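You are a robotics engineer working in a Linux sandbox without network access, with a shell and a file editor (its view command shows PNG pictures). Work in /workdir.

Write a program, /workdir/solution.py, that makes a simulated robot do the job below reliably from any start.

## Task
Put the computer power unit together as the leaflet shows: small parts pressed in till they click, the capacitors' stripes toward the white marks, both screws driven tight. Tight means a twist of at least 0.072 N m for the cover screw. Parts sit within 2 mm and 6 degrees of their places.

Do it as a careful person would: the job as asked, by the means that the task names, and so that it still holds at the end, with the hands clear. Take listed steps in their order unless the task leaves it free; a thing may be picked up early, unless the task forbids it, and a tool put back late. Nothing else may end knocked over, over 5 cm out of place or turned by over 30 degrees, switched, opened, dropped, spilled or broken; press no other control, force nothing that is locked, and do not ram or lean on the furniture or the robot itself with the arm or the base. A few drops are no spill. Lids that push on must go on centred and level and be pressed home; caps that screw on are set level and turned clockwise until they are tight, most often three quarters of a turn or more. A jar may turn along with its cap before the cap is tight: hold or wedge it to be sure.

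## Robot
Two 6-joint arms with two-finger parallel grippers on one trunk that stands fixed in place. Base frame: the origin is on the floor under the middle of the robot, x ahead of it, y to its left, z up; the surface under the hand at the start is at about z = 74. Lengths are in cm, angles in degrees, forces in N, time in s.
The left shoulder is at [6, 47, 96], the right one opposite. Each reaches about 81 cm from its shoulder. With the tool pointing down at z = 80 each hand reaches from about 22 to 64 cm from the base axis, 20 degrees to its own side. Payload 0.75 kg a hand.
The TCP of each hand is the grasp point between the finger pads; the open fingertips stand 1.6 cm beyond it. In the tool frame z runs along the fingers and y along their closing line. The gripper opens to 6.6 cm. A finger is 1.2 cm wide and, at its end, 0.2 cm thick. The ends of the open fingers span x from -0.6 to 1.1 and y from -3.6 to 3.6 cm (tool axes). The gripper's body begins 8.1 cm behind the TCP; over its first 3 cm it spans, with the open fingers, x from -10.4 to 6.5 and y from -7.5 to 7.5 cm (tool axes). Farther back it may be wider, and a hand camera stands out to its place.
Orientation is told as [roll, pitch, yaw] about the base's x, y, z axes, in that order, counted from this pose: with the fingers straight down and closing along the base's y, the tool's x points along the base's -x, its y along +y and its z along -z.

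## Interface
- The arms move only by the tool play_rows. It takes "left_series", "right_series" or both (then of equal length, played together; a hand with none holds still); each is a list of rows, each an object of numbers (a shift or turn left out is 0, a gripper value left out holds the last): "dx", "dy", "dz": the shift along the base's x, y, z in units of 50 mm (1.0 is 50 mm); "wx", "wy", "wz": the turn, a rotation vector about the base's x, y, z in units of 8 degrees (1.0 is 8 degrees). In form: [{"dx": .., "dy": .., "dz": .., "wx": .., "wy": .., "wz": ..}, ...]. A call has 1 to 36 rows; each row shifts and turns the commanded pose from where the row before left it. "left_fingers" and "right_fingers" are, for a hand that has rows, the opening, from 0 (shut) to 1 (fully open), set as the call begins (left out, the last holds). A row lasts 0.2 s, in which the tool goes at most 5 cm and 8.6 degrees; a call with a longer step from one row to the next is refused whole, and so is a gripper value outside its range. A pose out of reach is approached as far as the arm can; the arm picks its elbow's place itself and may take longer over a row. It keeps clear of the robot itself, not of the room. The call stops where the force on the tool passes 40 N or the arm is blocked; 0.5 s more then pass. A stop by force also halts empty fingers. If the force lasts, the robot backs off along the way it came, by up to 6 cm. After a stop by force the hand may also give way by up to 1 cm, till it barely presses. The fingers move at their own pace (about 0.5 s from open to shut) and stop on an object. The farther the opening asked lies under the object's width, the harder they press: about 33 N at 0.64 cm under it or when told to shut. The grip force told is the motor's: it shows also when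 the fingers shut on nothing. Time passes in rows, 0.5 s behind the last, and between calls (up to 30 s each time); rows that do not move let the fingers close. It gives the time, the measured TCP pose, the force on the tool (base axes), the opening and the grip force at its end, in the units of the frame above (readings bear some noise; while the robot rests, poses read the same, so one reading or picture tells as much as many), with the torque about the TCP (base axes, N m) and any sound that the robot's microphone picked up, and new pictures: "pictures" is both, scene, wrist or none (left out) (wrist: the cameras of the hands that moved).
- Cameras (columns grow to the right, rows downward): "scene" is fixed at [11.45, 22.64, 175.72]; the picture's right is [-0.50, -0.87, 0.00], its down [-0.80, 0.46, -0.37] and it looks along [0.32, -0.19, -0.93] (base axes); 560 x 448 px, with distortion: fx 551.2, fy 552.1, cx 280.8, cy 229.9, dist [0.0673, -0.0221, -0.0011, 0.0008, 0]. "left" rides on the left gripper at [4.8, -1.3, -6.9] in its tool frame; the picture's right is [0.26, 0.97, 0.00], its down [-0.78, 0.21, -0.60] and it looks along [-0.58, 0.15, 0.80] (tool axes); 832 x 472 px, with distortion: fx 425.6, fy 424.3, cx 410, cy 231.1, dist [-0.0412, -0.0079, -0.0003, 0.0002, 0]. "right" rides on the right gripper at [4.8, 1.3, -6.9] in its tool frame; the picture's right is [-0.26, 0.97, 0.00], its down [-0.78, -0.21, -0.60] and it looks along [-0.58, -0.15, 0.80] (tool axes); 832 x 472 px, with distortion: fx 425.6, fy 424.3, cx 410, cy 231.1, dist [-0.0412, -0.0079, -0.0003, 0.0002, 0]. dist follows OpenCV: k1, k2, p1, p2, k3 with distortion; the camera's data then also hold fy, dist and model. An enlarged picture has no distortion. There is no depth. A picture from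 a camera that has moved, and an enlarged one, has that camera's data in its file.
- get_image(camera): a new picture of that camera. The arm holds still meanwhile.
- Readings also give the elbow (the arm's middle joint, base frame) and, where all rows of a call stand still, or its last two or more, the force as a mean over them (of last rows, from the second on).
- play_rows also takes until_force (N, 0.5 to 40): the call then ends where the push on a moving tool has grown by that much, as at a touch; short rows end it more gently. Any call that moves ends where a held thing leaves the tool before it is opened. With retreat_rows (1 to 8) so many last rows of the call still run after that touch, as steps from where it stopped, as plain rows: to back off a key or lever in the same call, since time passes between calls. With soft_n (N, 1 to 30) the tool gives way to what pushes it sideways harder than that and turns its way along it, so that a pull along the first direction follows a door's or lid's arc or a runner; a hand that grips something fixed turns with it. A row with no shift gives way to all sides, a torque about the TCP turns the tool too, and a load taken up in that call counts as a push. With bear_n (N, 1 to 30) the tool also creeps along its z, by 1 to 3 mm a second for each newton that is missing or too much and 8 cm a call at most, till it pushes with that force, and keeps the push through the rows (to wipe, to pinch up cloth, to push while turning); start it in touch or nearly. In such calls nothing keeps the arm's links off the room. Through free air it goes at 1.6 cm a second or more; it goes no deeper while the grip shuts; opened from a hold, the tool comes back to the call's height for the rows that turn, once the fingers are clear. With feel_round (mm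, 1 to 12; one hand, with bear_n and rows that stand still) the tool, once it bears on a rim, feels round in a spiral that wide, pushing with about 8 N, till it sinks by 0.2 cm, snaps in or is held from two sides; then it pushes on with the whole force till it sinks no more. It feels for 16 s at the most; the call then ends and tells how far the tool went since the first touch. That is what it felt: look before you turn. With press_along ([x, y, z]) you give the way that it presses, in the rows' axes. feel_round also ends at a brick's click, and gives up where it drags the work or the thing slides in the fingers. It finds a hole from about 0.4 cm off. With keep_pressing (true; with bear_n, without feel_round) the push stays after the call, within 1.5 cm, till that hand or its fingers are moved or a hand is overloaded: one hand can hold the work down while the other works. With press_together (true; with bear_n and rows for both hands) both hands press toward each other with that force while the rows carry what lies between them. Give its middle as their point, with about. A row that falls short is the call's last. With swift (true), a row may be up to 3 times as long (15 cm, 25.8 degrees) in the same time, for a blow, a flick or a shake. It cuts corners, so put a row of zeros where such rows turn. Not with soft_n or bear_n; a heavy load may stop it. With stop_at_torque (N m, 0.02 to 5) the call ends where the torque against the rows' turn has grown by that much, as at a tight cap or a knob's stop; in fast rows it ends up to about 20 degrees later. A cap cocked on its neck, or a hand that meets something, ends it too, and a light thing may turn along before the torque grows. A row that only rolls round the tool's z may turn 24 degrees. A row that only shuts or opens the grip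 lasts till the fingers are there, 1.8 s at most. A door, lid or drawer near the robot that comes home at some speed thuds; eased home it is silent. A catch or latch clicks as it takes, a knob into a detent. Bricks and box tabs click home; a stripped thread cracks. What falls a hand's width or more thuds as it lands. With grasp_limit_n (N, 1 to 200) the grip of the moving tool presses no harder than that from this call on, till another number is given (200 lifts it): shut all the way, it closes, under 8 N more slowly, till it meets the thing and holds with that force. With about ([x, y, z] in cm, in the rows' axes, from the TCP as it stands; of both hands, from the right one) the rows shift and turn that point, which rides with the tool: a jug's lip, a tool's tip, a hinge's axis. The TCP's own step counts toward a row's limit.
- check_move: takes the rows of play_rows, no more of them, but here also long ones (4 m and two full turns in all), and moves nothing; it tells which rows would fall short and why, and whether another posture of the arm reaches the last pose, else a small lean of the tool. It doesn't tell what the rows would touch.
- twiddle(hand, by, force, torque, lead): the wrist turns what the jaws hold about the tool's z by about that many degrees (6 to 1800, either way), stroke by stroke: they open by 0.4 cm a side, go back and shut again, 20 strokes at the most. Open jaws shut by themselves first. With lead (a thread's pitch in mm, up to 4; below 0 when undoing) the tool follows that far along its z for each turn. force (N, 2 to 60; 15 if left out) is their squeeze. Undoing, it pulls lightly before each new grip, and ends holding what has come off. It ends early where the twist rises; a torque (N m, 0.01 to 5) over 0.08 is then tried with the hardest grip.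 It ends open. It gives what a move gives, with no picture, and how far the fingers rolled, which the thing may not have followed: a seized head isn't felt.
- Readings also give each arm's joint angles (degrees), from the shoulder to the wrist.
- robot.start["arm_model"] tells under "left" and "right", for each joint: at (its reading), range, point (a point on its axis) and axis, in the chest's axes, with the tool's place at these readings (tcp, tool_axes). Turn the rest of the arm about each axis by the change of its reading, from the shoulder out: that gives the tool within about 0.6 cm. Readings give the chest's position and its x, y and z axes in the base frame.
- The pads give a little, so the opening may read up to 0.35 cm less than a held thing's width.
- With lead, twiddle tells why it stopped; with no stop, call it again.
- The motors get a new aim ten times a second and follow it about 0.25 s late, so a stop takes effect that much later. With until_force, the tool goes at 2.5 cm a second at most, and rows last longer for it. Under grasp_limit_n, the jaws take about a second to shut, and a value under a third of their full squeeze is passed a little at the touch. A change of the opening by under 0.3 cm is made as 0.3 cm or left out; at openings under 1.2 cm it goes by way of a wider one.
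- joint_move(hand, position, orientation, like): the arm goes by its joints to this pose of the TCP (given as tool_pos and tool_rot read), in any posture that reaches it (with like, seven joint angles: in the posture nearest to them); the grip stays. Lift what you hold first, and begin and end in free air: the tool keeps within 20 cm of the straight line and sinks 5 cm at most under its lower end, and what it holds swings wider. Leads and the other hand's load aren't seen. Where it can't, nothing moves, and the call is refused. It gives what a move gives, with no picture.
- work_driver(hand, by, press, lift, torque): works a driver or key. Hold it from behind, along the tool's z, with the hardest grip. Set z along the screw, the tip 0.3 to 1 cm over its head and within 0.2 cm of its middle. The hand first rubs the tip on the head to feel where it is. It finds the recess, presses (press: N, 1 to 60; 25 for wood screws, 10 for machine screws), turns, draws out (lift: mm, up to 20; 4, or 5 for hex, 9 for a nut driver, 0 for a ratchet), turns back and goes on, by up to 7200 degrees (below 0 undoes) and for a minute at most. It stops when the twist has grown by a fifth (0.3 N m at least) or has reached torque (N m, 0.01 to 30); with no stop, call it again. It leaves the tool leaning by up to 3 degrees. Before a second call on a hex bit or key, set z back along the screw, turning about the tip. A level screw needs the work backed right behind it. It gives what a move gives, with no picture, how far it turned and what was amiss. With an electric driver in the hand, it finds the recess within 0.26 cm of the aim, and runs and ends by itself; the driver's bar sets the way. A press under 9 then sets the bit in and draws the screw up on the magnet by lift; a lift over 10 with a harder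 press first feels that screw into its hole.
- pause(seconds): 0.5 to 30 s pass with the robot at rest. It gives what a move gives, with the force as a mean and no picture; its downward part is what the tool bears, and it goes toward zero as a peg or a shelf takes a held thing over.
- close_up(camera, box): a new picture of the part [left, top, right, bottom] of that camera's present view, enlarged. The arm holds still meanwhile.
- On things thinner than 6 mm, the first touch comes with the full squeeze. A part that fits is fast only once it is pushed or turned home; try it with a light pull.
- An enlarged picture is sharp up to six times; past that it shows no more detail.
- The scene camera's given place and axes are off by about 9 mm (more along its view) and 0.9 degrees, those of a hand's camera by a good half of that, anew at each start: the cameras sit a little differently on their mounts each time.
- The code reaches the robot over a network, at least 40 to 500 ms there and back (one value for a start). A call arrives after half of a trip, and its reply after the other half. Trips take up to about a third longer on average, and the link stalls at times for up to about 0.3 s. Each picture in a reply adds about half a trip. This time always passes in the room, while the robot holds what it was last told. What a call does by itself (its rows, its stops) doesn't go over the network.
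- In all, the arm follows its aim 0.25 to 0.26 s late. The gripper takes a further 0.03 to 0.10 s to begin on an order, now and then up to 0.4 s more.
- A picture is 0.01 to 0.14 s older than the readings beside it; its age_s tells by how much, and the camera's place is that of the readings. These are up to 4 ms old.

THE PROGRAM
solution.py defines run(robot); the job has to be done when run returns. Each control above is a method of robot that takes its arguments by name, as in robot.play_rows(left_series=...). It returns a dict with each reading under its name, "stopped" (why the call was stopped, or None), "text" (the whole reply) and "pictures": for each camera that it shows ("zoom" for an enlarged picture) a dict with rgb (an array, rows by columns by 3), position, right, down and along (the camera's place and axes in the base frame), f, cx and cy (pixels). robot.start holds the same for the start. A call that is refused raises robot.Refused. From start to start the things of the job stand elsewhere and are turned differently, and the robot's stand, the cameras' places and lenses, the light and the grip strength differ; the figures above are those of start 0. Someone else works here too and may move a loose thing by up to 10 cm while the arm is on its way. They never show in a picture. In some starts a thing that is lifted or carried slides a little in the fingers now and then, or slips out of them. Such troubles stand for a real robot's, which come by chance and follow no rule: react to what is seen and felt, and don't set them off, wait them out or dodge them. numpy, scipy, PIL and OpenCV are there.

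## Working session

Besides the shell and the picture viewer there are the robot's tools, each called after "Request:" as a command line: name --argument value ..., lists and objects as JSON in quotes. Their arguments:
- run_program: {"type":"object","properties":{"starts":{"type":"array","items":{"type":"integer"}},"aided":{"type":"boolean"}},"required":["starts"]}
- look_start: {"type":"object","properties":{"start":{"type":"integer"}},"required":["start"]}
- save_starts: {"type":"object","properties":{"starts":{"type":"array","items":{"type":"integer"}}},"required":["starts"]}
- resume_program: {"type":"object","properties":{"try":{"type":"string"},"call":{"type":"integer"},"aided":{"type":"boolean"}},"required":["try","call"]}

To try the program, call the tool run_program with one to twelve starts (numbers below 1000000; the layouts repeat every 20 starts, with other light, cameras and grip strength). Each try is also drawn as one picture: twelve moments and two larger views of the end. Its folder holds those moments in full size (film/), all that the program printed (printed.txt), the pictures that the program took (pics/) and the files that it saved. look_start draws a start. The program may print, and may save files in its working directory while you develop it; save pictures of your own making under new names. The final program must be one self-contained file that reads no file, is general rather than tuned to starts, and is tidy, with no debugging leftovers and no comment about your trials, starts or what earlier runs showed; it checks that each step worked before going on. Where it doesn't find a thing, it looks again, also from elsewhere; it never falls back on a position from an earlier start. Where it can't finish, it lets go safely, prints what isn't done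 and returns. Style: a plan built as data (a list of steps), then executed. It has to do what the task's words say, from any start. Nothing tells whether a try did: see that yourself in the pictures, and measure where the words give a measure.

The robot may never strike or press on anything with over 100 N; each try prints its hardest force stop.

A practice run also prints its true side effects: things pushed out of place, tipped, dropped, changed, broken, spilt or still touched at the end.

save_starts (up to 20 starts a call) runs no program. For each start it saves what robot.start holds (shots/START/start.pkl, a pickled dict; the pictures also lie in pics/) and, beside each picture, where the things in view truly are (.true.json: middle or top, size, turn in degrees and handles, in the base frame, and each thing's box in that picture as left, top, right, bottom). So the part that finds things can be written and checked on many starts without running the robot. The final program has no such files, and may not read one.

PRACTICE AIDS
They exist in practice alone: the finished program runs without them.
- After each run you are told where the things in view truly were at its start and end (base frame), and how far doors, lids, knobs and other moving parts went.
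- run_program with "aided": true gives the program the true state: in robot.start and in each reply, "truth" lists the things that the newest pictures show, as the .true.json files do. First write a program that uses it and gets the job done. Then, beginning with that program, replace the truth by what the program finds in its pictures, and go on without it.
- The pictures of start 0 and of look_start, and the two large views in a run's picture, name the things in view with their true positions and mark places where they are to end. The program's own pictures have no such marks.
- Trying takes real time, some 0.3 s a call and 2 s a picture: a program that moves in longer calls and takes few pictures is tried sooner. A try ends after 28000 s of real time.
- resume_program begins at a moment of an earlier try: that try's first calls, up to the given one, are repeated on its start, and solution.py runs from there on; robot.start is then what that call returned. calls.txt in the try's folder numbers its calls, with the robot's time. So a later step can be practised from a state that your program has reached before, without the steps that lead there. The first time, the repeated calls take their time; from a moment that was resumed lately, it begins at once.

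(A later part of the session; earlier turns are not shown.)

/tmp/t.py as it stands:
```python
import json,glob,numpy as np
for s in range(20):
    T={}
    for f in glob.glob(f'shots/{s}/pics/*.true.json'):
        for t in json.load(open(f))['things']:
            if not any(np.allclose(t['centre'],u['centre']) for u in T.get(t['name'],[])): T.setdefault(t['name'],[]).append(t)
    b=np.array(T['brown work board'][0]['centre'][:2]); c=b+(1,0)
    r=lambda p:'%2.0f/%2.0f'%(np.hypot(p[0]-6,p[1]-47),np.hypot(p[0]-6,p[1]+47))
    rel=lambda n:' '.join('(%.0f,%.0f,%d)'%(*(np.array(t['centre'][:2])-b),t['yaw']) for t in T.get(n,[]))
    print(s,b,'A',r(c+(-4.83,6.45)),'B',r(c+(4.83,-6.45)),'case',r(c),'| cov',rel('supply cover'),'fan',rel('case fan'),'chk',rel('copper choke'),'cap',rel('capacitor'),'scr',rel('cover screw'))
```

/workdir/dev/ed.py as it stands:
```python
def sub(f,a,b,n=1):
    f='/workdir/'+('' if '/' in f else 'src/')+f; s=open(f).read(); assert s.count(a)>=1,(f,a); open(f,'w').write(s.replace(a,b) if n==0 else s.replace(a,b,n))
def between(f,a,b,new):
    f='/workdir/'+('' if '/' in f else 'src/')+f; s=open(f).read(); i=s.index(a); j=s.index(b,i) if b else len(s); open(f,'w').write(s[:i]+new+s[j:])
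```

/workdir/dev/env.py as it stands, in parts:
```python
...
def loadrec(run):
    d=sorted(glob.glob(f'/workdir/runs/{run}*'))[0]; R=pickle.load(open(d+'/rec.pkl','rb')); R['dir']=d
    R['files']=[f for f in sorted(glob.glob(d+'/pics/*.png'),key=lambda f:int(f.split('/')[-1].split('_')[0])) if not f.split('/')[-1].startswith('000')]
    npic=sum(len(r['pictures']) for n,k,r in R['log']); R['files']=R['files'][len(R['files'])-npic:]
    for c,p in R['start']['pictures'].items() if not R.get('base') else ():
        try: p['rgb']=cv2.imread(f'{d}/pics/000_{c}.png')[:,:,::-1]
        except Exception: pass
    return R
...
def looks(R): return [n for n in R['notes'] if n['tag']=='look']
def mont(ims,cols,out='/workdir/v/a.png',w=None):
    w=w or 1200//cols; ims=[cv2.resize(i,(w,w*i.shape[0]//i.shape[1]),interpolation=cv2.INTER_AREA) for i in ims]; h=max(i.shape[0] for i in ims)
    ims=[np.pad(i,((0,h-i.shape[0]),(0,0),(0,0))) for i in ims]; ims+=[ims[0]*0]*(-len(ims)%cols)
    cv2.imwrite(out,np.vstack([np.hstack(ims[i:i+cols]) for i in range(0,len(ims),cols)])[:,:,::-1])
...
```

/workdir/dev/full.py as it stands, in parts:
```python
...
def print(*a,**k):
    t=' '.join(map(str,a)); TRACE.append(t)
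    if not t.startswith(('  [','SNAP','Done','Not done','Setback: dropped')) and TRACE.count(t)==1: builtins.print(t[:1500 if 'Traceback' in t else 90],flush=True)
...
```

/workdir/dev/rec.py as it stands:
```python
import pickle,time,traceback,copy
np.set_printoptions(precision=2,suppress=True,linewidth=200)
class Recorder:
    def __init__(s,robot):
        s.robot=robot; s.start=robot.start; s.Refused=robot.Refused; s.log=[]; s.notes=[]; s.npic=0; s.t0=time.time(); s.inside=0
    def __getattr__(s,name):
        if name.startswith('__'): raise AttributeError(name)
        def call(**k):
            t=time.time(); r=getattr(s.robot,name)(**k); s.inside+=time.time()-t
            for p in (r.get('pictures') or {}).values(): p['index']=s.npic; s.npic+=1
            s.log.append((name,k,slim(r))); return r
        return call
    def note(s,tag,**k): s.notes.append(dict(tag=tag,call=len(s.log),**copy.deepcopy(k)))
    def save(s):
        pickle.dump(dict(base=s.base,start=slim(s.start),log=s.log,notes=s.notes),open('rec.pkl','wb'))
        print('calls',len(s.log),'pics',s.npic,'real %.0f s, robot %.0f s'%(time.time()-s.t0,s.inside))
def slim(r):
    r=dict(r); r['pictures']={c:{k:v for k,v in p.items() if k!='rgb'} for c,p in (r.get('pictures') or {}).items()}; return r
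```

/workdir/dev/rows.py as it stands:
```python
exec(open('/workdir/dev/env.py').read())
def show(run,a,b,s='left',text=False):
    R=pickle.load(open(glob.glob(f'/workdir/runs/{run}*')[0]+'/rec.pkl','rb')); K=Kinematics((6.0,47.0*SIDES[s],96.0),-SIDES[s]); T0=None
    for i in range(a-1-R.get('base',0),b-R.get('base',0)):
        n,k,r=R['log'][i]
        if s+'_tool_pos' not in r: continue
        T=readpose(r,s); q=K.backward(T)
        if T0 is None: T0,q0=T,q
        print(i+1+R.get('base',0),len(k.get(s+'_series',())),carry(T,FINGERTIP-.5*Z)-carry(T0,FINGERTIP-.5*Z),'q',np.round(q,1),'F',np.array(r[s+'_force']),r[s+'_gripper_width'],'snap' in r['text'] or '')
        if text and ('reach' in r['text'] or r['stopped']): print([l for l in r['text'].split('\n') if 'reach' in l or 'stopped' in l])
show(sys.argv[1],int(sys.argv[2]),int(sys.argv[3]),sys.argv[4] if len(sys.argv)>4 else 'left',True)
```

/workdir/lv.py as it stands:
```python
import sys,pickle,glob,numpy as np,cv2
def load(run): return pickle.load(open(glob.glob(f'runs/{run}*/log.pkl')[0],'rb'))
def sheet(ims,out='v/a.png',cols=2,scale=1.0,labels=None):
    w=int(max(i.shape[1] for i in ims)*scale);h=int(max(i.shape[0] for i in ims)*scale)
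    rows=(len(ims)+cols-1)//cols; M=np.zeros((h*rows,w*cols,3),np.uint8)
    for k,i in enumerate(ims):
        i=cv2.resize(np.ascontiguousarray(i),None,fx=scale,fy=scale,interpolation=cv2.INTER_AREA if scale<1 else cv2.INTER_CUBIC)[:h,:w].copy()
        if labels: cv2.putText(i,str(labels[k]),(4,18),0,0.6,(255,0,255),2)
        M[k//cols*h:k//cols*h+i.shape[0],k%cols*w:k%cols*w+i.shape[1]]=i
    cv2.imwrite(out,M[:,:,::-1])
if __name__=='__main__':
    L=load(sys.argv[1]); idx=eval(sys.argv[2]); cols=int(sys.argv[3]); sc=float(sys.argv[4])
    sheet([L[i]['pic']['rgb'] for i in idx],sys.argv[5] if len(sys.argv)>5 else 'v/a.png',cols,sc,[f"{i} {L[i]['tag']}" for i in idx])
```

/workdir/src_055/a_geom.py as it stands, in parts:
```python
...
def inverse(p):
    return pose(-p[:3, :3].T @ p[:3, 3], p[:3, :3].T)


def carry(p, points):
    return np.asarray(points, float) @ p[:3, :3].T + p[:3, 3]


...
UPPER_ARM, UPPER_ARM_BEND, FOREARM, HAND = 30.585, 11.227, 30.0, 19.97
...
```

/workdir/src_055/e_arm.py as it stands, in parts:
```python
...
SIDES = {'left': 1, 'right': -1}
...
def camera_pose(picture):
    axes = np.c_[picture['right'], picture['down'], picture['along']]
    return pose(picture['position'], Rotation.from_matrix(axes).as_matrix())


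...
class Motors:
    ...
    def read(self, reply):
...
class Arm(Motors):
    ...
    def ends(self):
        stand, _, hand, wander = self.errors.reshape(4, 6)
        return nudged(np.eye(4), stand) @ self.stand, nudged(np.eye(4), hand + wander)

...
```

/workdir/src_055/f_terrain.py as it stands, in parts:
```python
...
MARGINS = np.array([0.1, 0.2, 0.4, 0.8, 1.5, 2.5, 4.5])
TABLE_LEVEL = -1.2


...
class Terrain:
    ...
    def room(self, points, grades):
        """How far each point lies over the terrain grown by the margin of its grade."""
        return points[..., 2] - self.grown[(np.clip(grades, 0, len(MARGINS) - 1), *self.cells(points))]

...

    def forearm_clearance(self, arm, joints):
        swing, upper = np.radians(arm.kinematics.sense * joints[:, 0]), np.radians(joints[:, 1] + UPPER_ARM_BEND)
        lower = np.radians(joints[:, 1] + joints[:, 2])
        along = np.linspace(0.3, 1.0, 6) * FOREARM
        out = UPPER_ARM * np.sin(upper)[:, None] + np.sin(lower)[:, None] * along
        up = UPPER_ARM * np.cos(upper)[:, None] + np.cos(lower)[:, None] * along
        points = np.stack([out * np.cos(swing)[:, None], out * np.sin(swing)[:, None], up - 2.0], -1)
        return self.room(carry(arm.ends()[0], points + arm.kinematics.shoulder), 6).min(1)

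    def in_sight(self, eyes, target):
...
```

```bash
cd /workdir && export OMP_NUM_THREADS=1 OPENBLAS_NUM_THREADS=1; sed -n 470,497p runs/056_start107/trace.txt | cut -c1-260; cat dev/t.py | head -80
```

```text
  [961 t2061] look rz reg 0.83/531 pic 241
  [962 t2065] turned 2805
SNAP s11 call 962
Done: set the first screw in its hole and run it down.
  [964 t2070] travel right (-7.54 -24.47 19.82|80 -137 17) q [ 48  14  96  -7  93 -12] cpu 0.1
  [965 t2070] look rw reg 0.84/379 pic 242
  [966 t2070] look rz reg 0.90/53 screw 2 0.70/74 (-8.34 -24.63 0.17|72 40 49) pic 243
  [969 t2088] PLAN screw 2 right lean 53>27 w0.9 final True to (-3.79 6.54 8.06|-1 0 180) cpu 16
  [971 t2102] travel right (-5.64 -25.82 5.45|-144 42 72) q [  20   38  104   37   81 -149] cpu 0.1
  [973 t2102] look rwz reg 0.71/647 screw 2 0.84/30 (-8.32 -24.60 0.19|74 41 48) pic 245
  [974 t2106] trim left [-0.06  0.05 -0.28 -0.04  0.37  0.06]
  [975 t2106] look rz reg 0.65/287 screw 2 0.84/35 (-8.30 -24.62 0.25|74 41 48) pic 246
  [976 t2108] trim left [ 0.07 -0.02 -0.14 -0.54 -0.72 -0.1 ]
  [978 t2112] trim left [-0.06 -0.01 -0.12 -0.71  0.01 -0.05]
  [981 t2118] look rz reg 0.77/134 screw 2 0.89/65 (-8.06 -24.57 3.00|74 40 49) ray [-0.81  0.56 -0.16] pic 247
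  [981 t2118] picked screw 2 opening 0.80 True slide [ 0.    0.07  0.04  0.48  0.   -0.  ]
  [984 t2137] travel right (-3.70 5.08 13.46|-113 -113 -26) q [ 58  39  69  16  51 141] cpu 0.2
  [986 t2137] look rwz reg 0.74/566 screw 2 0.82/30 (-4.75 6.39 11.04|-0 -1 -180) ray [-0.04 -0.01 -1.  ] pic 249
  [988 t2144] PLAY left False: stops so far: 1, the hardest at 40 N | stopped in row 20 (left hand): the force on the tool passed its limit at 40 N (the readings are from after the stop); the commanded pose is now the measured one
  [990 t2147] PLAY left False: stops so far: 2, the hardest at 40 N | stopped in row 6 (left hand): the arm was blocked (upper arm on something outside); the commanded pose is now the measured one
  [993 t2149] look lw reg 0.72/837 pic 250
  [993 t2149] HELPER 1 way [-0.52  0.62  0.59] dist 38 y [ 1.   -0.01  0.  ] cpu 1
  [995 t2149] look rz+ reg 0.81/1081 screw 2 0.85/34 (-4.84 6.47 10.99|-0 1 -180) ray [-0.04 -0.   -1.  ] pic 252
  [998 t2158] trim left [-0.04 -0.03 -0.03 -0.66 -0.16 -0.38]
  [1000 t2158] look rz+ reg 0.81/982 screw 2 0.84/32 (-4.84 6.54 9.03|-0 2 -179) ray [-0.03 -0.   -1.  ] pic 254
  [1009 t2175] trim left [-0.02  0.02 -0.22 -1.   -0.22  0.16]
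  [1016 t2186] touch left [ 0.02  0.18  0.06  0.17 -0.87  1.27] F [-2.5 -5.1 -0.8]
  [1018 t2186] look rz+ reg 0.80/912 screw 2 0.77/21 (-4.90 6.29 7.60|1 1 179) ray [-0.05 -0.02 -1.  ] pic 256
exec(open('/workdir/dev/off.py').read())
exec(open('/workdir/dev/rec.py').read()); exec(open('/workdir/dev/hooks.py').read())
def scene_at(run,name):
    R=loadrec(run); n=[n for n in R['notes'] if n['tag']=='snap' and n['name']==name][-1]
    rep=[r for c,k,r in R['log'][:n['call']] if 'left_tool_pos' in r][-1]
    return restore(Fake({'start':rep}),n['state'])
class Frozen(Scene):
    def __init__(s,note):
        s.P=note['poses']; s.arms={k:None for k in SIDES}; s.hold=None
        s.beliefs={n:Belief(n,p,inverse(s.P[p])@s.P[n],spread_of(.1,.1,.1,2,2,2)) for n,p in note['parents'].items()}
    def pose_of(s,n): return s.P[n] if n in SIDES else Scene.pose_of(s,n)
def view_of(R,note,k=0): return View(picof(R,note['pics'][k]),note['side'],note['mount'],finger_bodies(note['side'],note['gape'],True))
def crop(v,poses,p,r=3.0,size=200):
    px=v.project(poses,np.array([p],float))[0]; d=norm(v.camera(poses)[:3,3]-p); h=max(int(r*v.f/d),4)
    M=np.float32([[size/2/h,0,size/2-px[0]*size/2/h],[0,size/2/h,size/2-px[1]*size/2/h]]); return cv2.warpAffine(v.rgb,M,(size,size),flags=cv2.INTER_CUBIC)
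def all_pics(R): return [q for n,k,r in R['log'] for q in r['pictures'].values()]
def zooms_after(R,note):
    """enlarged pictures taken right after a look, from the same place"""
    out=[]; 
    for n,k,r in R['log'][note['call']:]:
        if n!='close_up': break
        out.append(View(picof(R,r['pictures']['zoom']),note['side'],note['mount'],finger_bodies(note['side'],note['gape'],True)))
    return out
def short(T): return '(%.2f %.2f %.2f|%.0f %.0f %.0f)'%(*T[:3,3],*turn_vector(T))
def zoomin(R,n,name,at=(0,0,0.4),size=(400,300),k=-1,scale=1.0,dots=True):
    f=refit(R,n).draw()
    for d in f.drawings: d.match(f.poses,4*d.view.zoom); d.pull(f.poses,f.names,0.8)
    v=f.views[k]; im=overlay(f.drawings[k],f.poses) if dots else v.rgb
    px=v.project(f.poses,carry(f.poses[name],np.array([at],float)))[0]
    M=np.float32([[scale,0,size[0]/2-px[0]*scale],[0,scale,size[1]/2-px[1]*scale]]); return cv2.warpAffine(im,M,size,flags=cv2.INTER_AREA)
def note_of(R,pic): return [n for n in looks(R) if pic in n['pics']][-1]
def scene_after(run,snap,pic):
    """the scene of a snapshot, with poses and readings as of a later look"""
    R=loadrec(run); S=scene_at(run,snap); n=note_of(R,pic); P=n['poses']
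    rep=[r for c,k,r in R['log'][:n['call']] if 'left_tool_pos' in r][-1]
    for a in S.arms.values():
        a.read(rep); a.stand=P[a.side]@inverse(a.tool())@a.ends()[0]; a.errors[:6]=0
    S.beliefs={k:Belief(k,p,inverse(P[p])@P[k],spread_of(.1,.1,.1,2,2,2)) for k,p in n['parents'].items()}
    return R,S
def scene_mid(run,call):
    R=loadrec(run); st=pickle.load(open(R['dir']+'/mid%d.pkl'%call,'rb'))
    rep=[r for c,k,r in R['log'][:call-R.get('base',0)] if 'left_tool_pos' in r][-1]
    return R,restore(Fake({'start':rep}),st)
```

```bash
cd /workdir && export OMP_NUM_THREADS=1 OPENBLAS_NUM_THREADS=1; cat > /tmp/b107.py <<'E'
exec(open('/workdir/dev/t.py').read())
R=loadrec('056_start107')
for c in (984,987,988,989,990,991,992):
    n,k,r=R['log'][c-1]
    print(c,n,len(k.get('left_series',())))
    if 'left_tool_pos' in r:
        for s in SIDES:
            print('  ',s,r[s+'_tool_pos'],r[s+'_tool_rot'],'elbow',r[s+'_elbow'],'q',r[s+'_joint angles'],'F',r[s+'_force'])
    else: print(r['text'][:400])
E
python3 /tmp/b107.py; grep -n "side effects\|hardest" -r runs/056_start107/*.txt | grep -v trace | head -3; ls runs/056_start107
```

```text
984 play_rows 0
   left [28.25, 47.36, 110.21] [-2.0, -1.1, 1.7] elbow [-1.72, 46.58, 125.59] q [-2.8, -25.9, 0.0, 107.2, 2.1, 97.7, -0.8] F [0.0, 0.0, -0.3]
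   right [33.65, 5.76, 88.56] [0.9, 25.4, -89.9] elbow [18.29, -27.1, 115.71] q [58.2, 38.6, 0.0, 69.1, 16.0, 50.9, 140.5] F [-7.2, -12.4, 0.0]
987 check_move 7
every row is in reach
988 play_rows 25
   left [22.34, 31.78, 97.74] [-3.3, -28.5, -41.2] elbow [-6.8, 57.4, 121.78] q [39.1, -43.8, 0.0, 146.3, 5.7, 49.4, -5.6] F [8.2, 4.8, -5.9]
   right [33.54, 5.75, 88.5] [0.8, 25.3, -89.8] elbow [18.29, -27.1, 115.71] q [58.3, 38.7, 0.0, 69.0, 16.0, 51.1, 140.5] F [-4.0, -6.0, -1.0]
989 check_move 7
every row is in reach
990 play_rows 9
   left [21.83, 28.79, 100.36] [-3.7, -26.7, -46.8] elbow [-4.09, 57.3, 123.01] q [45.4, -39.4, 0.0, 138.6, 5.3, 54.4, -4.4] F [2.7, -4.2, 3.6]
   right [33.62, 5.83, 88.56] [0.9, 25.5, -89.8] elbow [18.29, -27.1, 115.71] q [58.3, 38.7, 0.0, 69.0, 16.0, 50.9, 140.5] F [0.0, -0.4, -0.2]
991 check_move 7
every row is in reach
992 play_rows 6
   left [19.2, 25.33, 102.24] [-17.9, -23.2, -33.4] elbow [-2.7, 57.49, 123.4] q [50.3, -37.6, 0.0, 134.7, 12.8, 56.5, 8.6] F [9.1, 9.9, -2.2]
   right [33.62, 5.84, 88.56] [0.9, 25.5, -89.8] elbow [18.29, -27.1, 115.71] q [58.3, 38.7, 0.0, 69.0, 16.0, 50.9, 140.5] F [-0.6, -0.9, 1.0]
calls.txt
film
film.png
pics
printed.txt
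rec.pkl
solution.py
trace.txt
```

View /workdir/runs/056_start107/film.png

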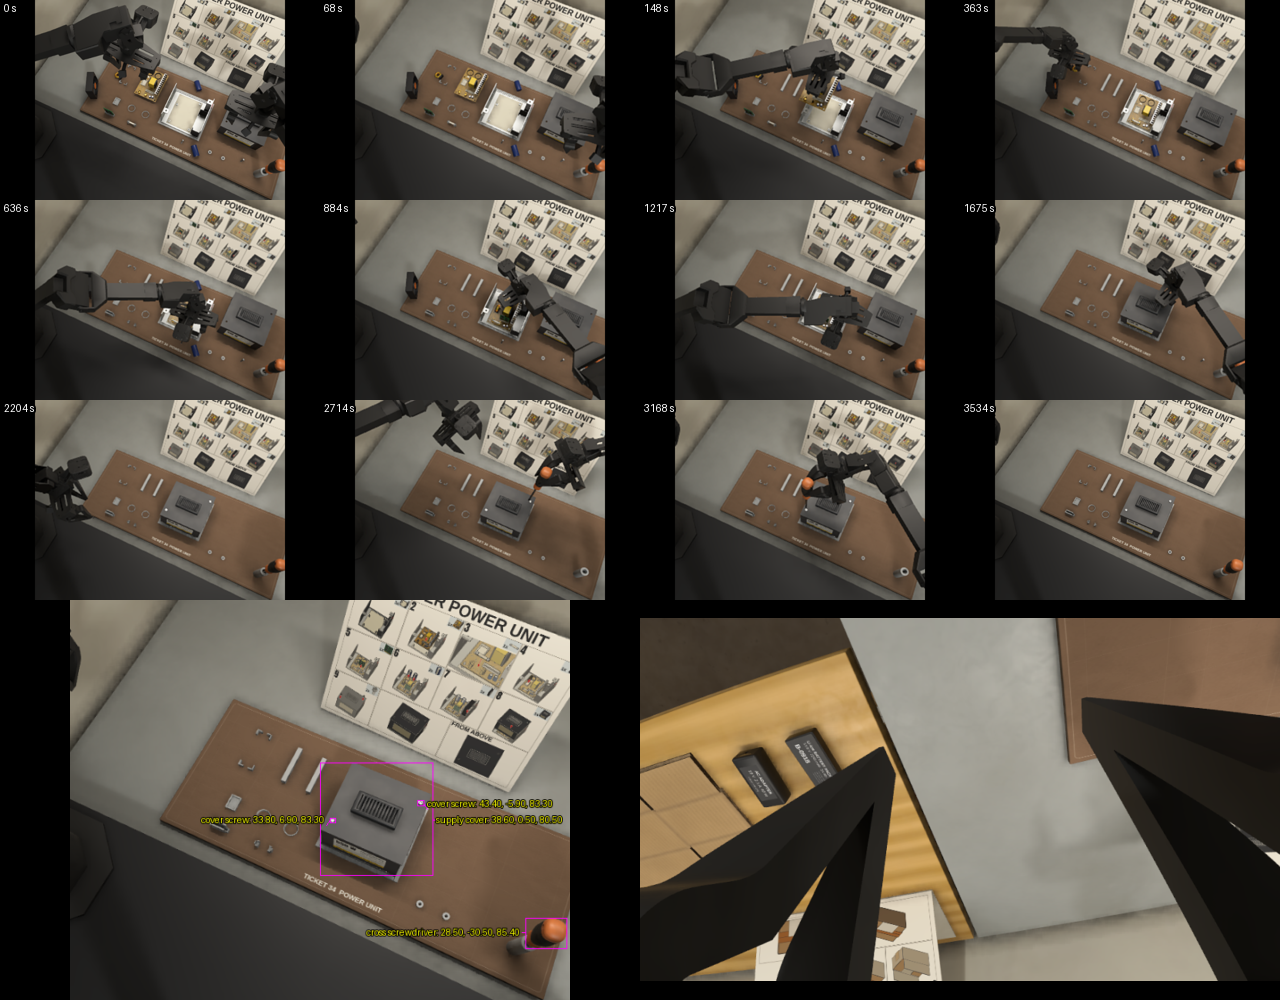

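```bash
cd /workdir && grep -l "on something outside" runs/*/trace.txt; grep -h -o "the arm was blocked ([^)]*)" runs/*/trace.txt | sort | uniq -c
```

```text
runs/056_start106/trace.txt
runs/056_start107/trace.txt
runs/056_start113/trace.txt
      3 the arm was blocked (upper arm on something outside)
```

```bash
cd /workdir && export OMP_NUM_THREADS=1 OPENBLAS_NUM_THREADS=1; cat > /tmp/elb.py <<'E'
exec(open('/workdir/dev/env.py').read())
import os
for d in sorted(glob.glob('/workdir/runs/05[346]_start*')):
    if not os.path.exists(d+'/rec.pkl'): continue
    R=pickle.load(open(d+'/rec.pkl','rb'))
    E={s:np.array([r[s+'_elbow'] for n,k,r in R['log'] if s+'_elbow' in r]) for s in SIDES}
    st=int(d.split('start')[1])
    print(os.path.basename(d),'L%d'%(st%20),'left ymax %.1f xmin %.1f'%(E['left'][:,1].max(),E['left'][:,0].min()),'right ymin %.1f xmin %.1f'%(E['right'][:,1].min(),E['right'][:,0].min()),end=' ')
    for i,(n,k,r) in enumerate(R['log']):
        if r.get('stopped') and ('outside' in r['text'] or len(k.get('left_series',k.get('right_series',())))>7 and 'force' in r['text'].split('stopped in')[-1][:80]):
            s='left' if 'left_series' in k else 'right'
            print('\n    ',i+1,s,r[s+'_elbow'],r[s+'_tool_pos'],r['stopped'][:60],end='')
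    print()
E
python3 /tmp/elb.py
```

```text
053_start80 L0 left ymax 50.5 xmin -2.1 right ymin -51.4 xmin -2.3 
053_start81 L1 left ymax 58.6 xmin -2.8 right ymin -48.9 xmin -2.2 
053_start82 L2 left ymax 54.9 xmin -2.2 right ymin -49.2 xmin -2.0 
053_start83 L3 left ymax 48.8 xmin -2.1 right ymin -51.9 xmin -2.6 
053_start84 L4 left ymax 53.6 xmin -3.0 right ymin -46.8 xmin -2.1 
053_start85 L5 left ymax 51.1 xmin -2.2 right ymin -48.3 xmin -2.3 
053_start86 L6 left ymax 52.6 xmin -2.3 right ymin -52.1 xmin -7.3 
053_start87 L7 left ymax 49.6 xmin -1.7 right ymin -64.2 xmin -4.7 
053_start88 L8 left ymax 47.7 xmin -1.8 right ymin -47.2 xmin -2.1 
053_start89 L9 left ymax 48.7 xmin -2.3 right ymin -49.8 xmin -2.3 
053_start91 L11 left ymax 54.4 xmin -10.0 right ymin -47.3 xmin -2.1 
053_start92 L12 left ymax 48.4 xmin -2.1 right ymin -51.5 xmin -1.9 
054_start100 L0 left ymax 50.5 xmin -2.1 right ymin -46.7 xmin -2.0 
054_start101 L1 left ymax 58.6 xmin -2.1 right ymin -55.0 xmin -4.0 
054_start102 L2 left ymax 49.9 xmin -2.5 right ymin -65.9 xmin -2.1 
054_start103 L3 left ymax 49.4 xmin -2.2 right ymin -51.1 xmin -2.3 
054_start104 L4 left ymax 51.0 xmin -1.9 right ymin -51.3 xmin -2.1 
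054_start93 L13 left ymax 50.0 xmin -1.8 right ymin -47.4 xmin -1.9 
054_start94 L14 left ymax 56.4 xmin -1.9 right ymin -52.0 xmin -7.8 
054_start95 L15 left ymax 46.8 xmin -2.3 right ymin -46.8 xmin -2.3 
054_start96 L16 left ymax 51.0 xmin -2.3 right ymin -46.8 xmin -2.0 
054_start97 L17 left ymax 46.6 xmin -2.3 right ymin -46.8 xmin -1.8 
054_start98 L18 left ymax 48.5 xmin -2.0 right ymin -49.9 xmin -1.8 
054_start99 L19 left ymax 49.6 xmin -2.0 right ymin -55.5 xmin -2.0 
056_start105 L5 left ymax 48.7 xmin -2.1 right ymin -47.1 xmin -2.2 
056_start106 L6 left ymax 57.0 xmin -5.6 right ymin -59.5 xmin -3.9 
     921 left [-5.61, 57.0, 122.52] [22.93, 31.96, 98.35] stopped in row 20 (left hand): the arm was blocked (upper ar
056_start107 L7 left ymax 57.5 xmin -6.8 right ymin -59.9 xmin -3.3 
     988 left [-6.8, 57.4, 121.78] [22.34, 31.78, 97.74] stopped in row 20 (left hand): the force on the tool passed 
     990 left [-4.09, 57.3, 123.01] [21.83, 28.79, 100.36] stopped in row 6 (left hand): the arm was blocked (upper arm
056_start108 L8 left ymax 48.0 xmin -2.1 right ymin -48.5 xmin -2.0 
     1057 left [17.2, 31.41, 119.9] [39.71, 7.7, 84.74] stopped in row 9 (left hand): the force on the tool passed i
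056_start109 L9 left ymax 49.6 xmin -2.2 right ymin -47.3 xmin -1.9 
056_start110 L10 left ymax 51.0 xmin -2.0 right ymin -47.7 xmin -2.2 
056_start111 L11 left ymax 55.3 xmin -10.6 right ymin -47.2 xmin -1.9 
056_start112 L12 left ymax 53.4 xmin -4.0 right ymin -50.4 xmin -1.7 
056_start113 L13 left ymax 57.7 xmin -5.5 right ymin -58.3 xmin -1.9 
     984 left [-5.49, 57.7, 122.3] [22.63, 31.24, 98.09] stopped in row 19 (left hand): the arm was blocked (upper ar
056_start114 L14 left ymax 56.2 xmin -4.2 right ymin -62.2 xmin -4.8 
056_start116 L16 left ymax 57.3 xmin -6.5 right ymin -47.0 xmin -2.2 
056_start117 L17 left ymax 50.2 xmin -2.0 right ymin -46.8 xmin -2.0 
     681 left [26.79, 28.4, 108.41] [51.93, 4.33, 82.37] stopped in row 8 (left hand): the force on the tool passed i
```

```bash
cd /workdir && export OMP_NUM_THREADS=1 OPENBLAS_NUM_THREADS=1; rm -f v/a.png; cat > /tmp/wall.py <<'E'
exec(open('/workdir/dev/t.py').read())
ims=[]
for st in range(20):
    S=pickle.load(open(f'/workdir/shots/{st}/start.pkl','rb')); p=S['pictures']['scene']
    C=camera_pose(p); im=np.ascontiguousarray(p['rgb']).copy()
    def px(P):
        L=carry(inverse(C),P); return (p['f']*L[:,:2]/L[:,2:]+(p['cx'],p['cy'])).astype(int)
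    for y,col in((50,(0,255,0)),(60,(255,0,0)),(70,(0,0,255)),(-50,(0,255,0)),(-60,(255,0,0))):
        q=px(np.array([(-20,y,74),(70,y,74)],float)); cv2.line(im,tuple(map(int,q[0])),tuple(map(int,q[1])),col,1)
    cv2.putText(im,str(st),(10,430),0,1.2,(255,255,0),2)
    print(st,np.round(C[:3,3]))
    ims.append(cv2.resize(im,(336,269),interpolation=cv2.INTER_AREA))
cv2.imwrite('/workdir/v/a.png',np.vstack([np.hstack(ims[i:i+5]) for i in range(0,20,5)])[...,::-1])
E
python3 /tmp/wall.py | tr '\n' ';'
```

```text
0 [ 11.  23. 176.];1 [  6.  13. 176.];2 [  3.   3. 175.];3 [ 14. -81. 115.];4 [-15. -39. 192.];5 [-24. -66. 169.];6 [ 13.   5. 177.];7 [-42. -62. 213.];8 [ 31. -64. 154.];9 [  8.  -7. 212.];10 [ 21.  -3. 174.];11 [ -9. -70. 223.];12 [ 25. -25. 176.];13 [  5. -39. 156.];14 [-12. -49. 153.];15 [ 23. -18. 170.];16 [ -1. -39. 163.];17 [  5. -93. 150.];18 [  0. -41. 156.];19 [  1.  18. 174.];
```

View /workdir/v/a.png

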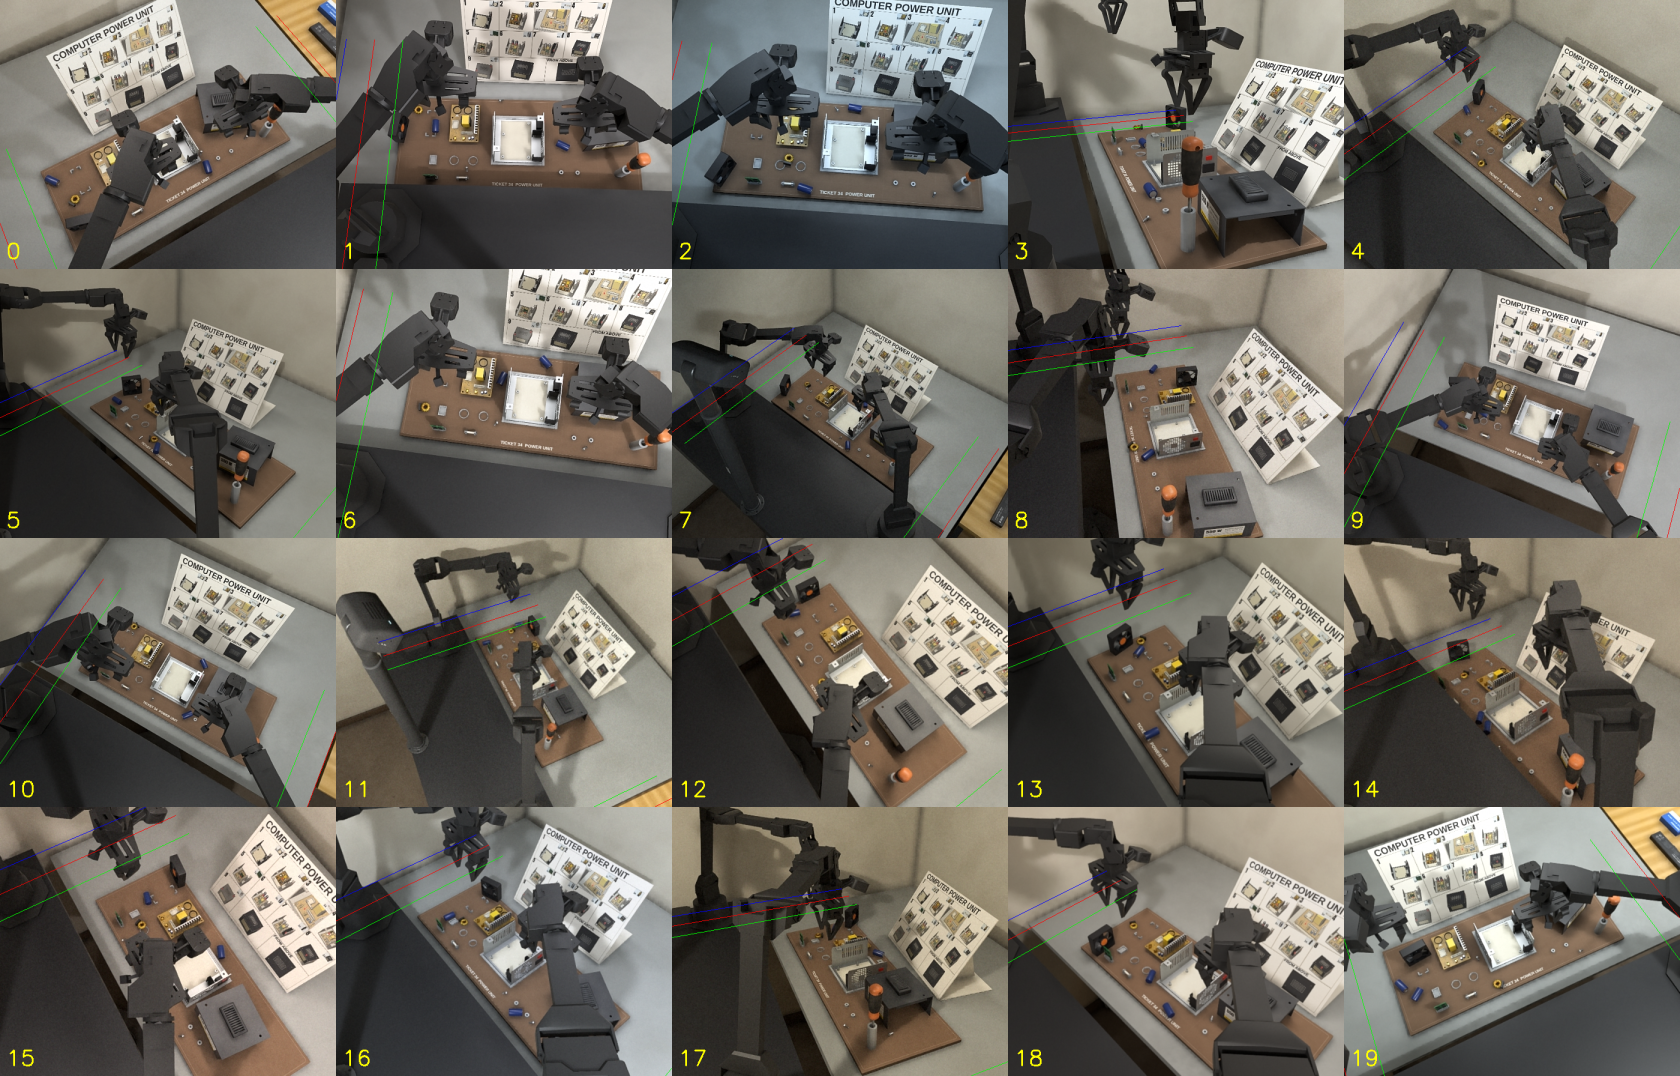

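```bash
cd /workdir && export OMP_NUM_THREADS=1 OPENBLAS_NUM_THREADS=1; python3 - <<'E'
exec(open('/workdir/dev/ed.py').read())
sub('f_terrain.py',"TABLE_LEVEL = -1.2\n","TABLE_LEVEL, SIDE_WALL = -1.2, 64.0\n")
sub('f_terrain.py',"""    def forearm_clearance(self, arm, joints):
""","""    def forearm_clearance(self, arm, joints):
        \"\"\"The least room of the arm from elbow to wrist, over the terrain and off the wall, for each of a stack of postures.\"\"\"
""")
sub('f_terrain.py',"along = np.linspace(0.3, 1.0, 6) * FOREARM","along = np.linspace(0.0, FOREARM, 8)")
sub('f_terrain.py',"""        return self.room(carry(arm.ends()[0], points + arm.kinematics.shoulder), 6).min(1)
""","""        points = carry(arm.ends()[0], points + arm.kinematics.shoulder)
        return np.minimum(self.room(points, 6), SIDE_WALL - 11 - points[..., 1]).min(1)
""")
E
python3 dev/around.py 056_start108 '1057 .*PLAY' 14 10; python3 dev/rows.py 056_start108 1052 1060
```

```text
[1033 t1590] travel right (1.26 -21.91 12.88|109 131 -11) q [ 36  36  72 -12  76 120]
[1034 t1590] look rw reg 0.86/182 pic 312
[1036 t1593] travel right (11.15 -25.04 14.38|129 108 13) q [ 27  39  64 -11  64 131]
[1037 t1593] look rw reg 0.90/113 pic 313
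Setback: the screw 1 is not to be found.
[1039 t1598] travel right (-7.27 7.79 11.81|-111 -124 -40) q [ 58  48  57   5  46 140]
[1041 t1598] look rwz reg 0.85/1169 pic 315
[1044 t1603] travel right (-12.66 9.05 9.40|27 163 18) q [ 67  57  42 -13  65  90]
[1046 t1603] look rwz reg 0.79/1398 pic 317
[1046 t1603] fallen screw 1 True (-5.54 8.11 0.51|49 -76 -42) up [-0.99 -0.11  0.04]
[1048 t1611] travel right (-8.34 7.54 18.74|-85 -140 -36) q [ 56  47  45  14  63 116]
[1049 t1611] look rw reg 0.82/690 pic 318
[1050 t1611] look rz reg 0.90/436 screw 1 0.71/85 (-6.46 8.08 0.46|50 -78 -42) pic 319
[1053 t1615] FETCH screw 1 left (-7.67 8.33 1.87|168 -13 32) w0.9 span 1.1
[1057 t1633] PLAY left False: stopped in row 9 (left hand): the force on the tool passed its limit at 47 N (the readings are from after the stop); the
Setback: the left hand was stopped on its way.
[1059 t1636] travel left (-7.96 7.35 18.24|-161 53 -41) q [  59   23   87  -31   55 -148]
[1060 t1636] look lw reg 0.81/708 pic 320
[1061 t1636] look lz reg 0.84/726 screw 1 0.78/80 (-6.45 8.05 0.44|49 -79 -43) pic 321
[1064 t1640] FETCH screw 1 left (-7.31 8.30 2.05|13 150 -13) w0.9 span 1.1
[1066 t1652] travel left (-7.13 8.10 6.06|14 150 -13) q [ 55  31 102 -41  25  73]
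[1068 t1652] look lwz reg 0.82/1009 screw 1 0.45/62 (-6.46 8.07 0.51|59 -73 -50) pic 323
[1068 t1652] FORGET screw 1
Setback: the screw 1 is not where it was.
[1070 t1660] travel left (-7.46 8.88 11.38|110 -125 40) q [ 46  23 102  16  29 110]
1054 0 [0. 0. 0.] q [ -0.8 -26.3 108.6  -3.8  97.3  -4.3] F [2.1 0.5 1.2] 2.7 
1055 0 [0. 0. 0.] q [ -0.8 -26.3 108.6  -3.8  97.3  -4.3] F [1.6 0.4 0.6] 2.7 
1056 36 [ 12.73 -40.47 -23.52] q [  53.8   26.1   96.9  -21.3   37.1 -124.7] F [-4.9  8.6  1.9] 1.81 
1057 11 [ 12.83 -41.29 -24.64] q [  54.3   27.5   97.8  -24.3   32.9 -122.2] F [-3.2  4.7  2.5] 1.79 
['stopped in row 9 (left hand): the force on the tool passed its limit at 47 N (the readings are from after the stop); the commanded pose is now the measured one']
1059 12 [ 12.51 -41.97 -15.72] q [  59.4   23.3   87.1  -30.7   54.6 -147.5] F [ 1.4  0.5 -5.2] 6.59 
```

```bash
cd /workdir; for d in runs/049_* runs/053_* runs/054_* runs/056_*; do echo "$(basename $d) $(grep -c '^Done' $d/trace.txt) $(grep '^Setback\|^Could not' $d/trace.txt | cut -c9-60 | sed 's/the //g' | uniq -c | awk '{$1=$1};1' | tr '\n' ';' | cut -c1-330)"; done
```

```text
049_start68 18 
049_start69 18 2 capacitor 1 is not where it was.;1 capacitor 1 has not clicked.;2 fingers did not close on screw 2.;
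049_start70 18 
049_start71 5 2 card has not clicked.;1 card does not come up.;1 left hand was stopped short of its goal.;4 card does not go in.;1 t press in control card: card does not go in;
049_start72 3 1 fuse has slid in fingers.;1 fuse does not go in.;2 fuse is not where it was.;3 fuse is not to be found.;1 fuse is not where it was.;1 fuse is not to be found.;1 t press in fuse: fuse is not to be found.;
049_start73 18 1 left hand was stopped short of its goal.;
049_start74 18 1 fingers did not close on screw 2.;1 capacitor 2 does not come up.;1 driver does not find recess.;
049_start75 18 
049_start76 18 
049_start77 8 1 fuse has not clicked.;1 fan does not sit right.;4 no hand can take fan.;1 t slide in fan: no hand can take fan.;
049_start78 18 1 left hand was stopped on its way.;
049_start79 18 
053_start80 18 1 fingers did not close on screw 2.;1 screw 2 does not come up.;
053_start81 18 1 capacitor 2 is not where it was.;
053_start82 10 1 capacitor 2 has not clicked.;1 cover has slipped.;4 cover is not to be found.;1 t put on cover: cover is not to be found.;
053_start83 18 
053_start84 6 1 capacitor 1 is not where it was.;4 no hand can take capacitor 1.;1 t press in first capacitor: no hand can take the;
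053_start85 8 1 fan does not come up.;1 right hand was stopped short of its goal.;1 cover is not to be found.;1 fan is not to be found.;1 fan is not where it was.;1 cover is not to be found.;1 fan is not where it was.;4 no hand can take fan.;1 t slide in fan: no hand can take fan.;
053_start86 6 1 right hand was stopped short of its goal.;4 right hand finds no clear way.;1 t press in first capacitor: right hand finds;4 right hand finds no clear way.;
053_start87 15 1 driver has turned in fingers.;1 right hand was stopped on its way.;4 driver is not where it was.;1 t drive first screw tight: driver is not whe;
053_start88 18 1 fingers did not close on screw 1.;
053_start89 18 1 choke has not clicked.;1 screw 2 has slid in fingers.;
053_start91 18 
053_start92 18 
054_start100 18 1 fingers did not close on screw 2.;
054_start101 18 
054_start102 18 1 screw 2 is not where it was.;1 screw 2 is not to be found.;
054_start103 18 1 capacitor 1 is not where it was.;
054_start104 18 1 capacitor 2 is not where it was.;
054_start93 14 1 screw 2 is not where it was.;4 fingers get no grip on screw 2.;1 t run second screw down: fingers get no grip;
054_start94 18 
054_start95 18 
054_start96 14 4 fingers get no grip on screw 2.;1 t run second screw down: fingers get no grip;
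054_start97 2 1 left hand was stopped short of its goal.;1 board is not where it was.;4 board is not to be found.;1 t set supply board on its pegs: board is not;
054_start98 18 1 capacitor 1 is not where it was.;
054_start99 18 
056_start105 16 1 left hand was stopped on its way.;1 left hand was stopped short of its goal.;
056_start106 16 1 fan is not where it was.;1 screw 1 has slid in fingers.;
056_start107 16 
056_start108 11 1 capacitor 2 has slid in fingers.;1 screw 1 is not where it was.;1 screw 1 is not to be found.;1 left hand was stopped on its way.;1 screw 1 is not where it was.;3 screw 1 is not to be found.;1 t set first screw in its hole and run it down: t;
056_start109 16 
056_start110 16 
056_start111 16 
056_start112 16 1 capacitor 1 is not where it was.;
056_start113 16 1 capacitor 1 is not where it was.;
056_start114 16 1 driver has slid in fingers.;
056_start116 16 
056_start117 12 1 capacitor 2 has not clicked.;1 screw 2 does not sit right.;4 screw 2 does not come up.;1 t set second screw in its hole and run it down:;
```

```bash
cd /workdir && export OMP_NUM_THREADS=1 OPENBLAS_NUM_THREADS=1; cat dev/fallen.py; rm -f v/a.png; time python3 dev/fallen.py 'choke|capacitor|fuse|card' '04[5-9]*' '05[0-6]*' 2>&1 | tail -40
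```

```text
"""fallen.py PATTERN RUNGLOB... : replays the searches for fallen parts of recorded runs."""
exec(open('/workdir/dev/t.py').read())
import re
def cases(pattern,globs):
    for g in globs:
        for d in sorted(glob.glob('/workdir/runs/'+g)):
            L=open(d+'/trace.txt').read().split('\n'); R=None
            for i,l in enumerate(L):
                m=re.search(r'\[(\d+) t\d+\] fallen (.*?) (True|False) (\(.*?\))?',l)
                if not m or not re.search(pattern,m.group(2)): continue
                R=R or loadrec(d.split('/')[-1]); name=m.group(2)
                pics=[int(x.split()[-1]) for x in L[max(i-4,0):i] if ' look ' in x][-2:]
                try: notes=[note_of(R,p) for p in pics]
                except IndexError: continue
                snap=[n for n in R['notes'] if n['tag']=='snap' and n['call']<=notes[0]['call']][-1]['name']
                _,S=scene_after(d.split('/')[-1],snap,pics[-1])
                had=[n for n in looks(R) if n['call']<notes[0]['call'] and name in n['parents']]
                rest=[n for n in had if n['parents'][name]=='world']
                S.beliefs.pop(name,None); S.last_seen={name:had[-1]['poses'][name]}; S.taken_from={name:rest[-1]['poses'][name]}
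                yield d.split('/')[-1]+':'+m.group(1),S,[view_of(R,n,-1).pinned(n['poses']) for n in notes],name,m.group(4)
def marked(S,views,name,size=150):
    ims=[]
    for v in views[-1:]:
        p=carry(S.pose_of(name) if name in S.beliefs else S.last_seen[name],MESHES[kind_of(name)].middle)
        if name in S.beliefs:
            d=Drawing(v,S.bodies(),S.poses()); mine=np.uint8(d.owner==[b.frame for b in d.bodies].index(name))
            v=copy.copy(v); v.rgb=v.rgb.copy(); v.rgb[cv2.dilate(mine,np.ones((5,5),np.uint8))>cv2.dilate(mine,np.ones((2,2),np.uint8))]=(255,0,255)
        ims.append(crop(v,S.poses(),p,1.2+1.3*MESHES[kind_of(name)].radius,size))
    return ims
import copy
if __name__=='__main__' and len(sys.argv)>2:
    ims=[]
    for tag,S,views,name,was in cases(sys.argv[1],sys.argv[2:]):
        t=time.time(); ok=spot_fallen(S,views,S.terrain(S.arms['left']),name)
        print(len(ims),tag,name,'was',was,'now',ok and short(S.pose_of(name)),'%.0fs'%(time.time()-t),flush=True); ims+=marked(S,views,name)
    mont(ims,8)
Still running in the background as job /tmp/bash_jobs.1000/806ad9844cad (pid 19660).
```

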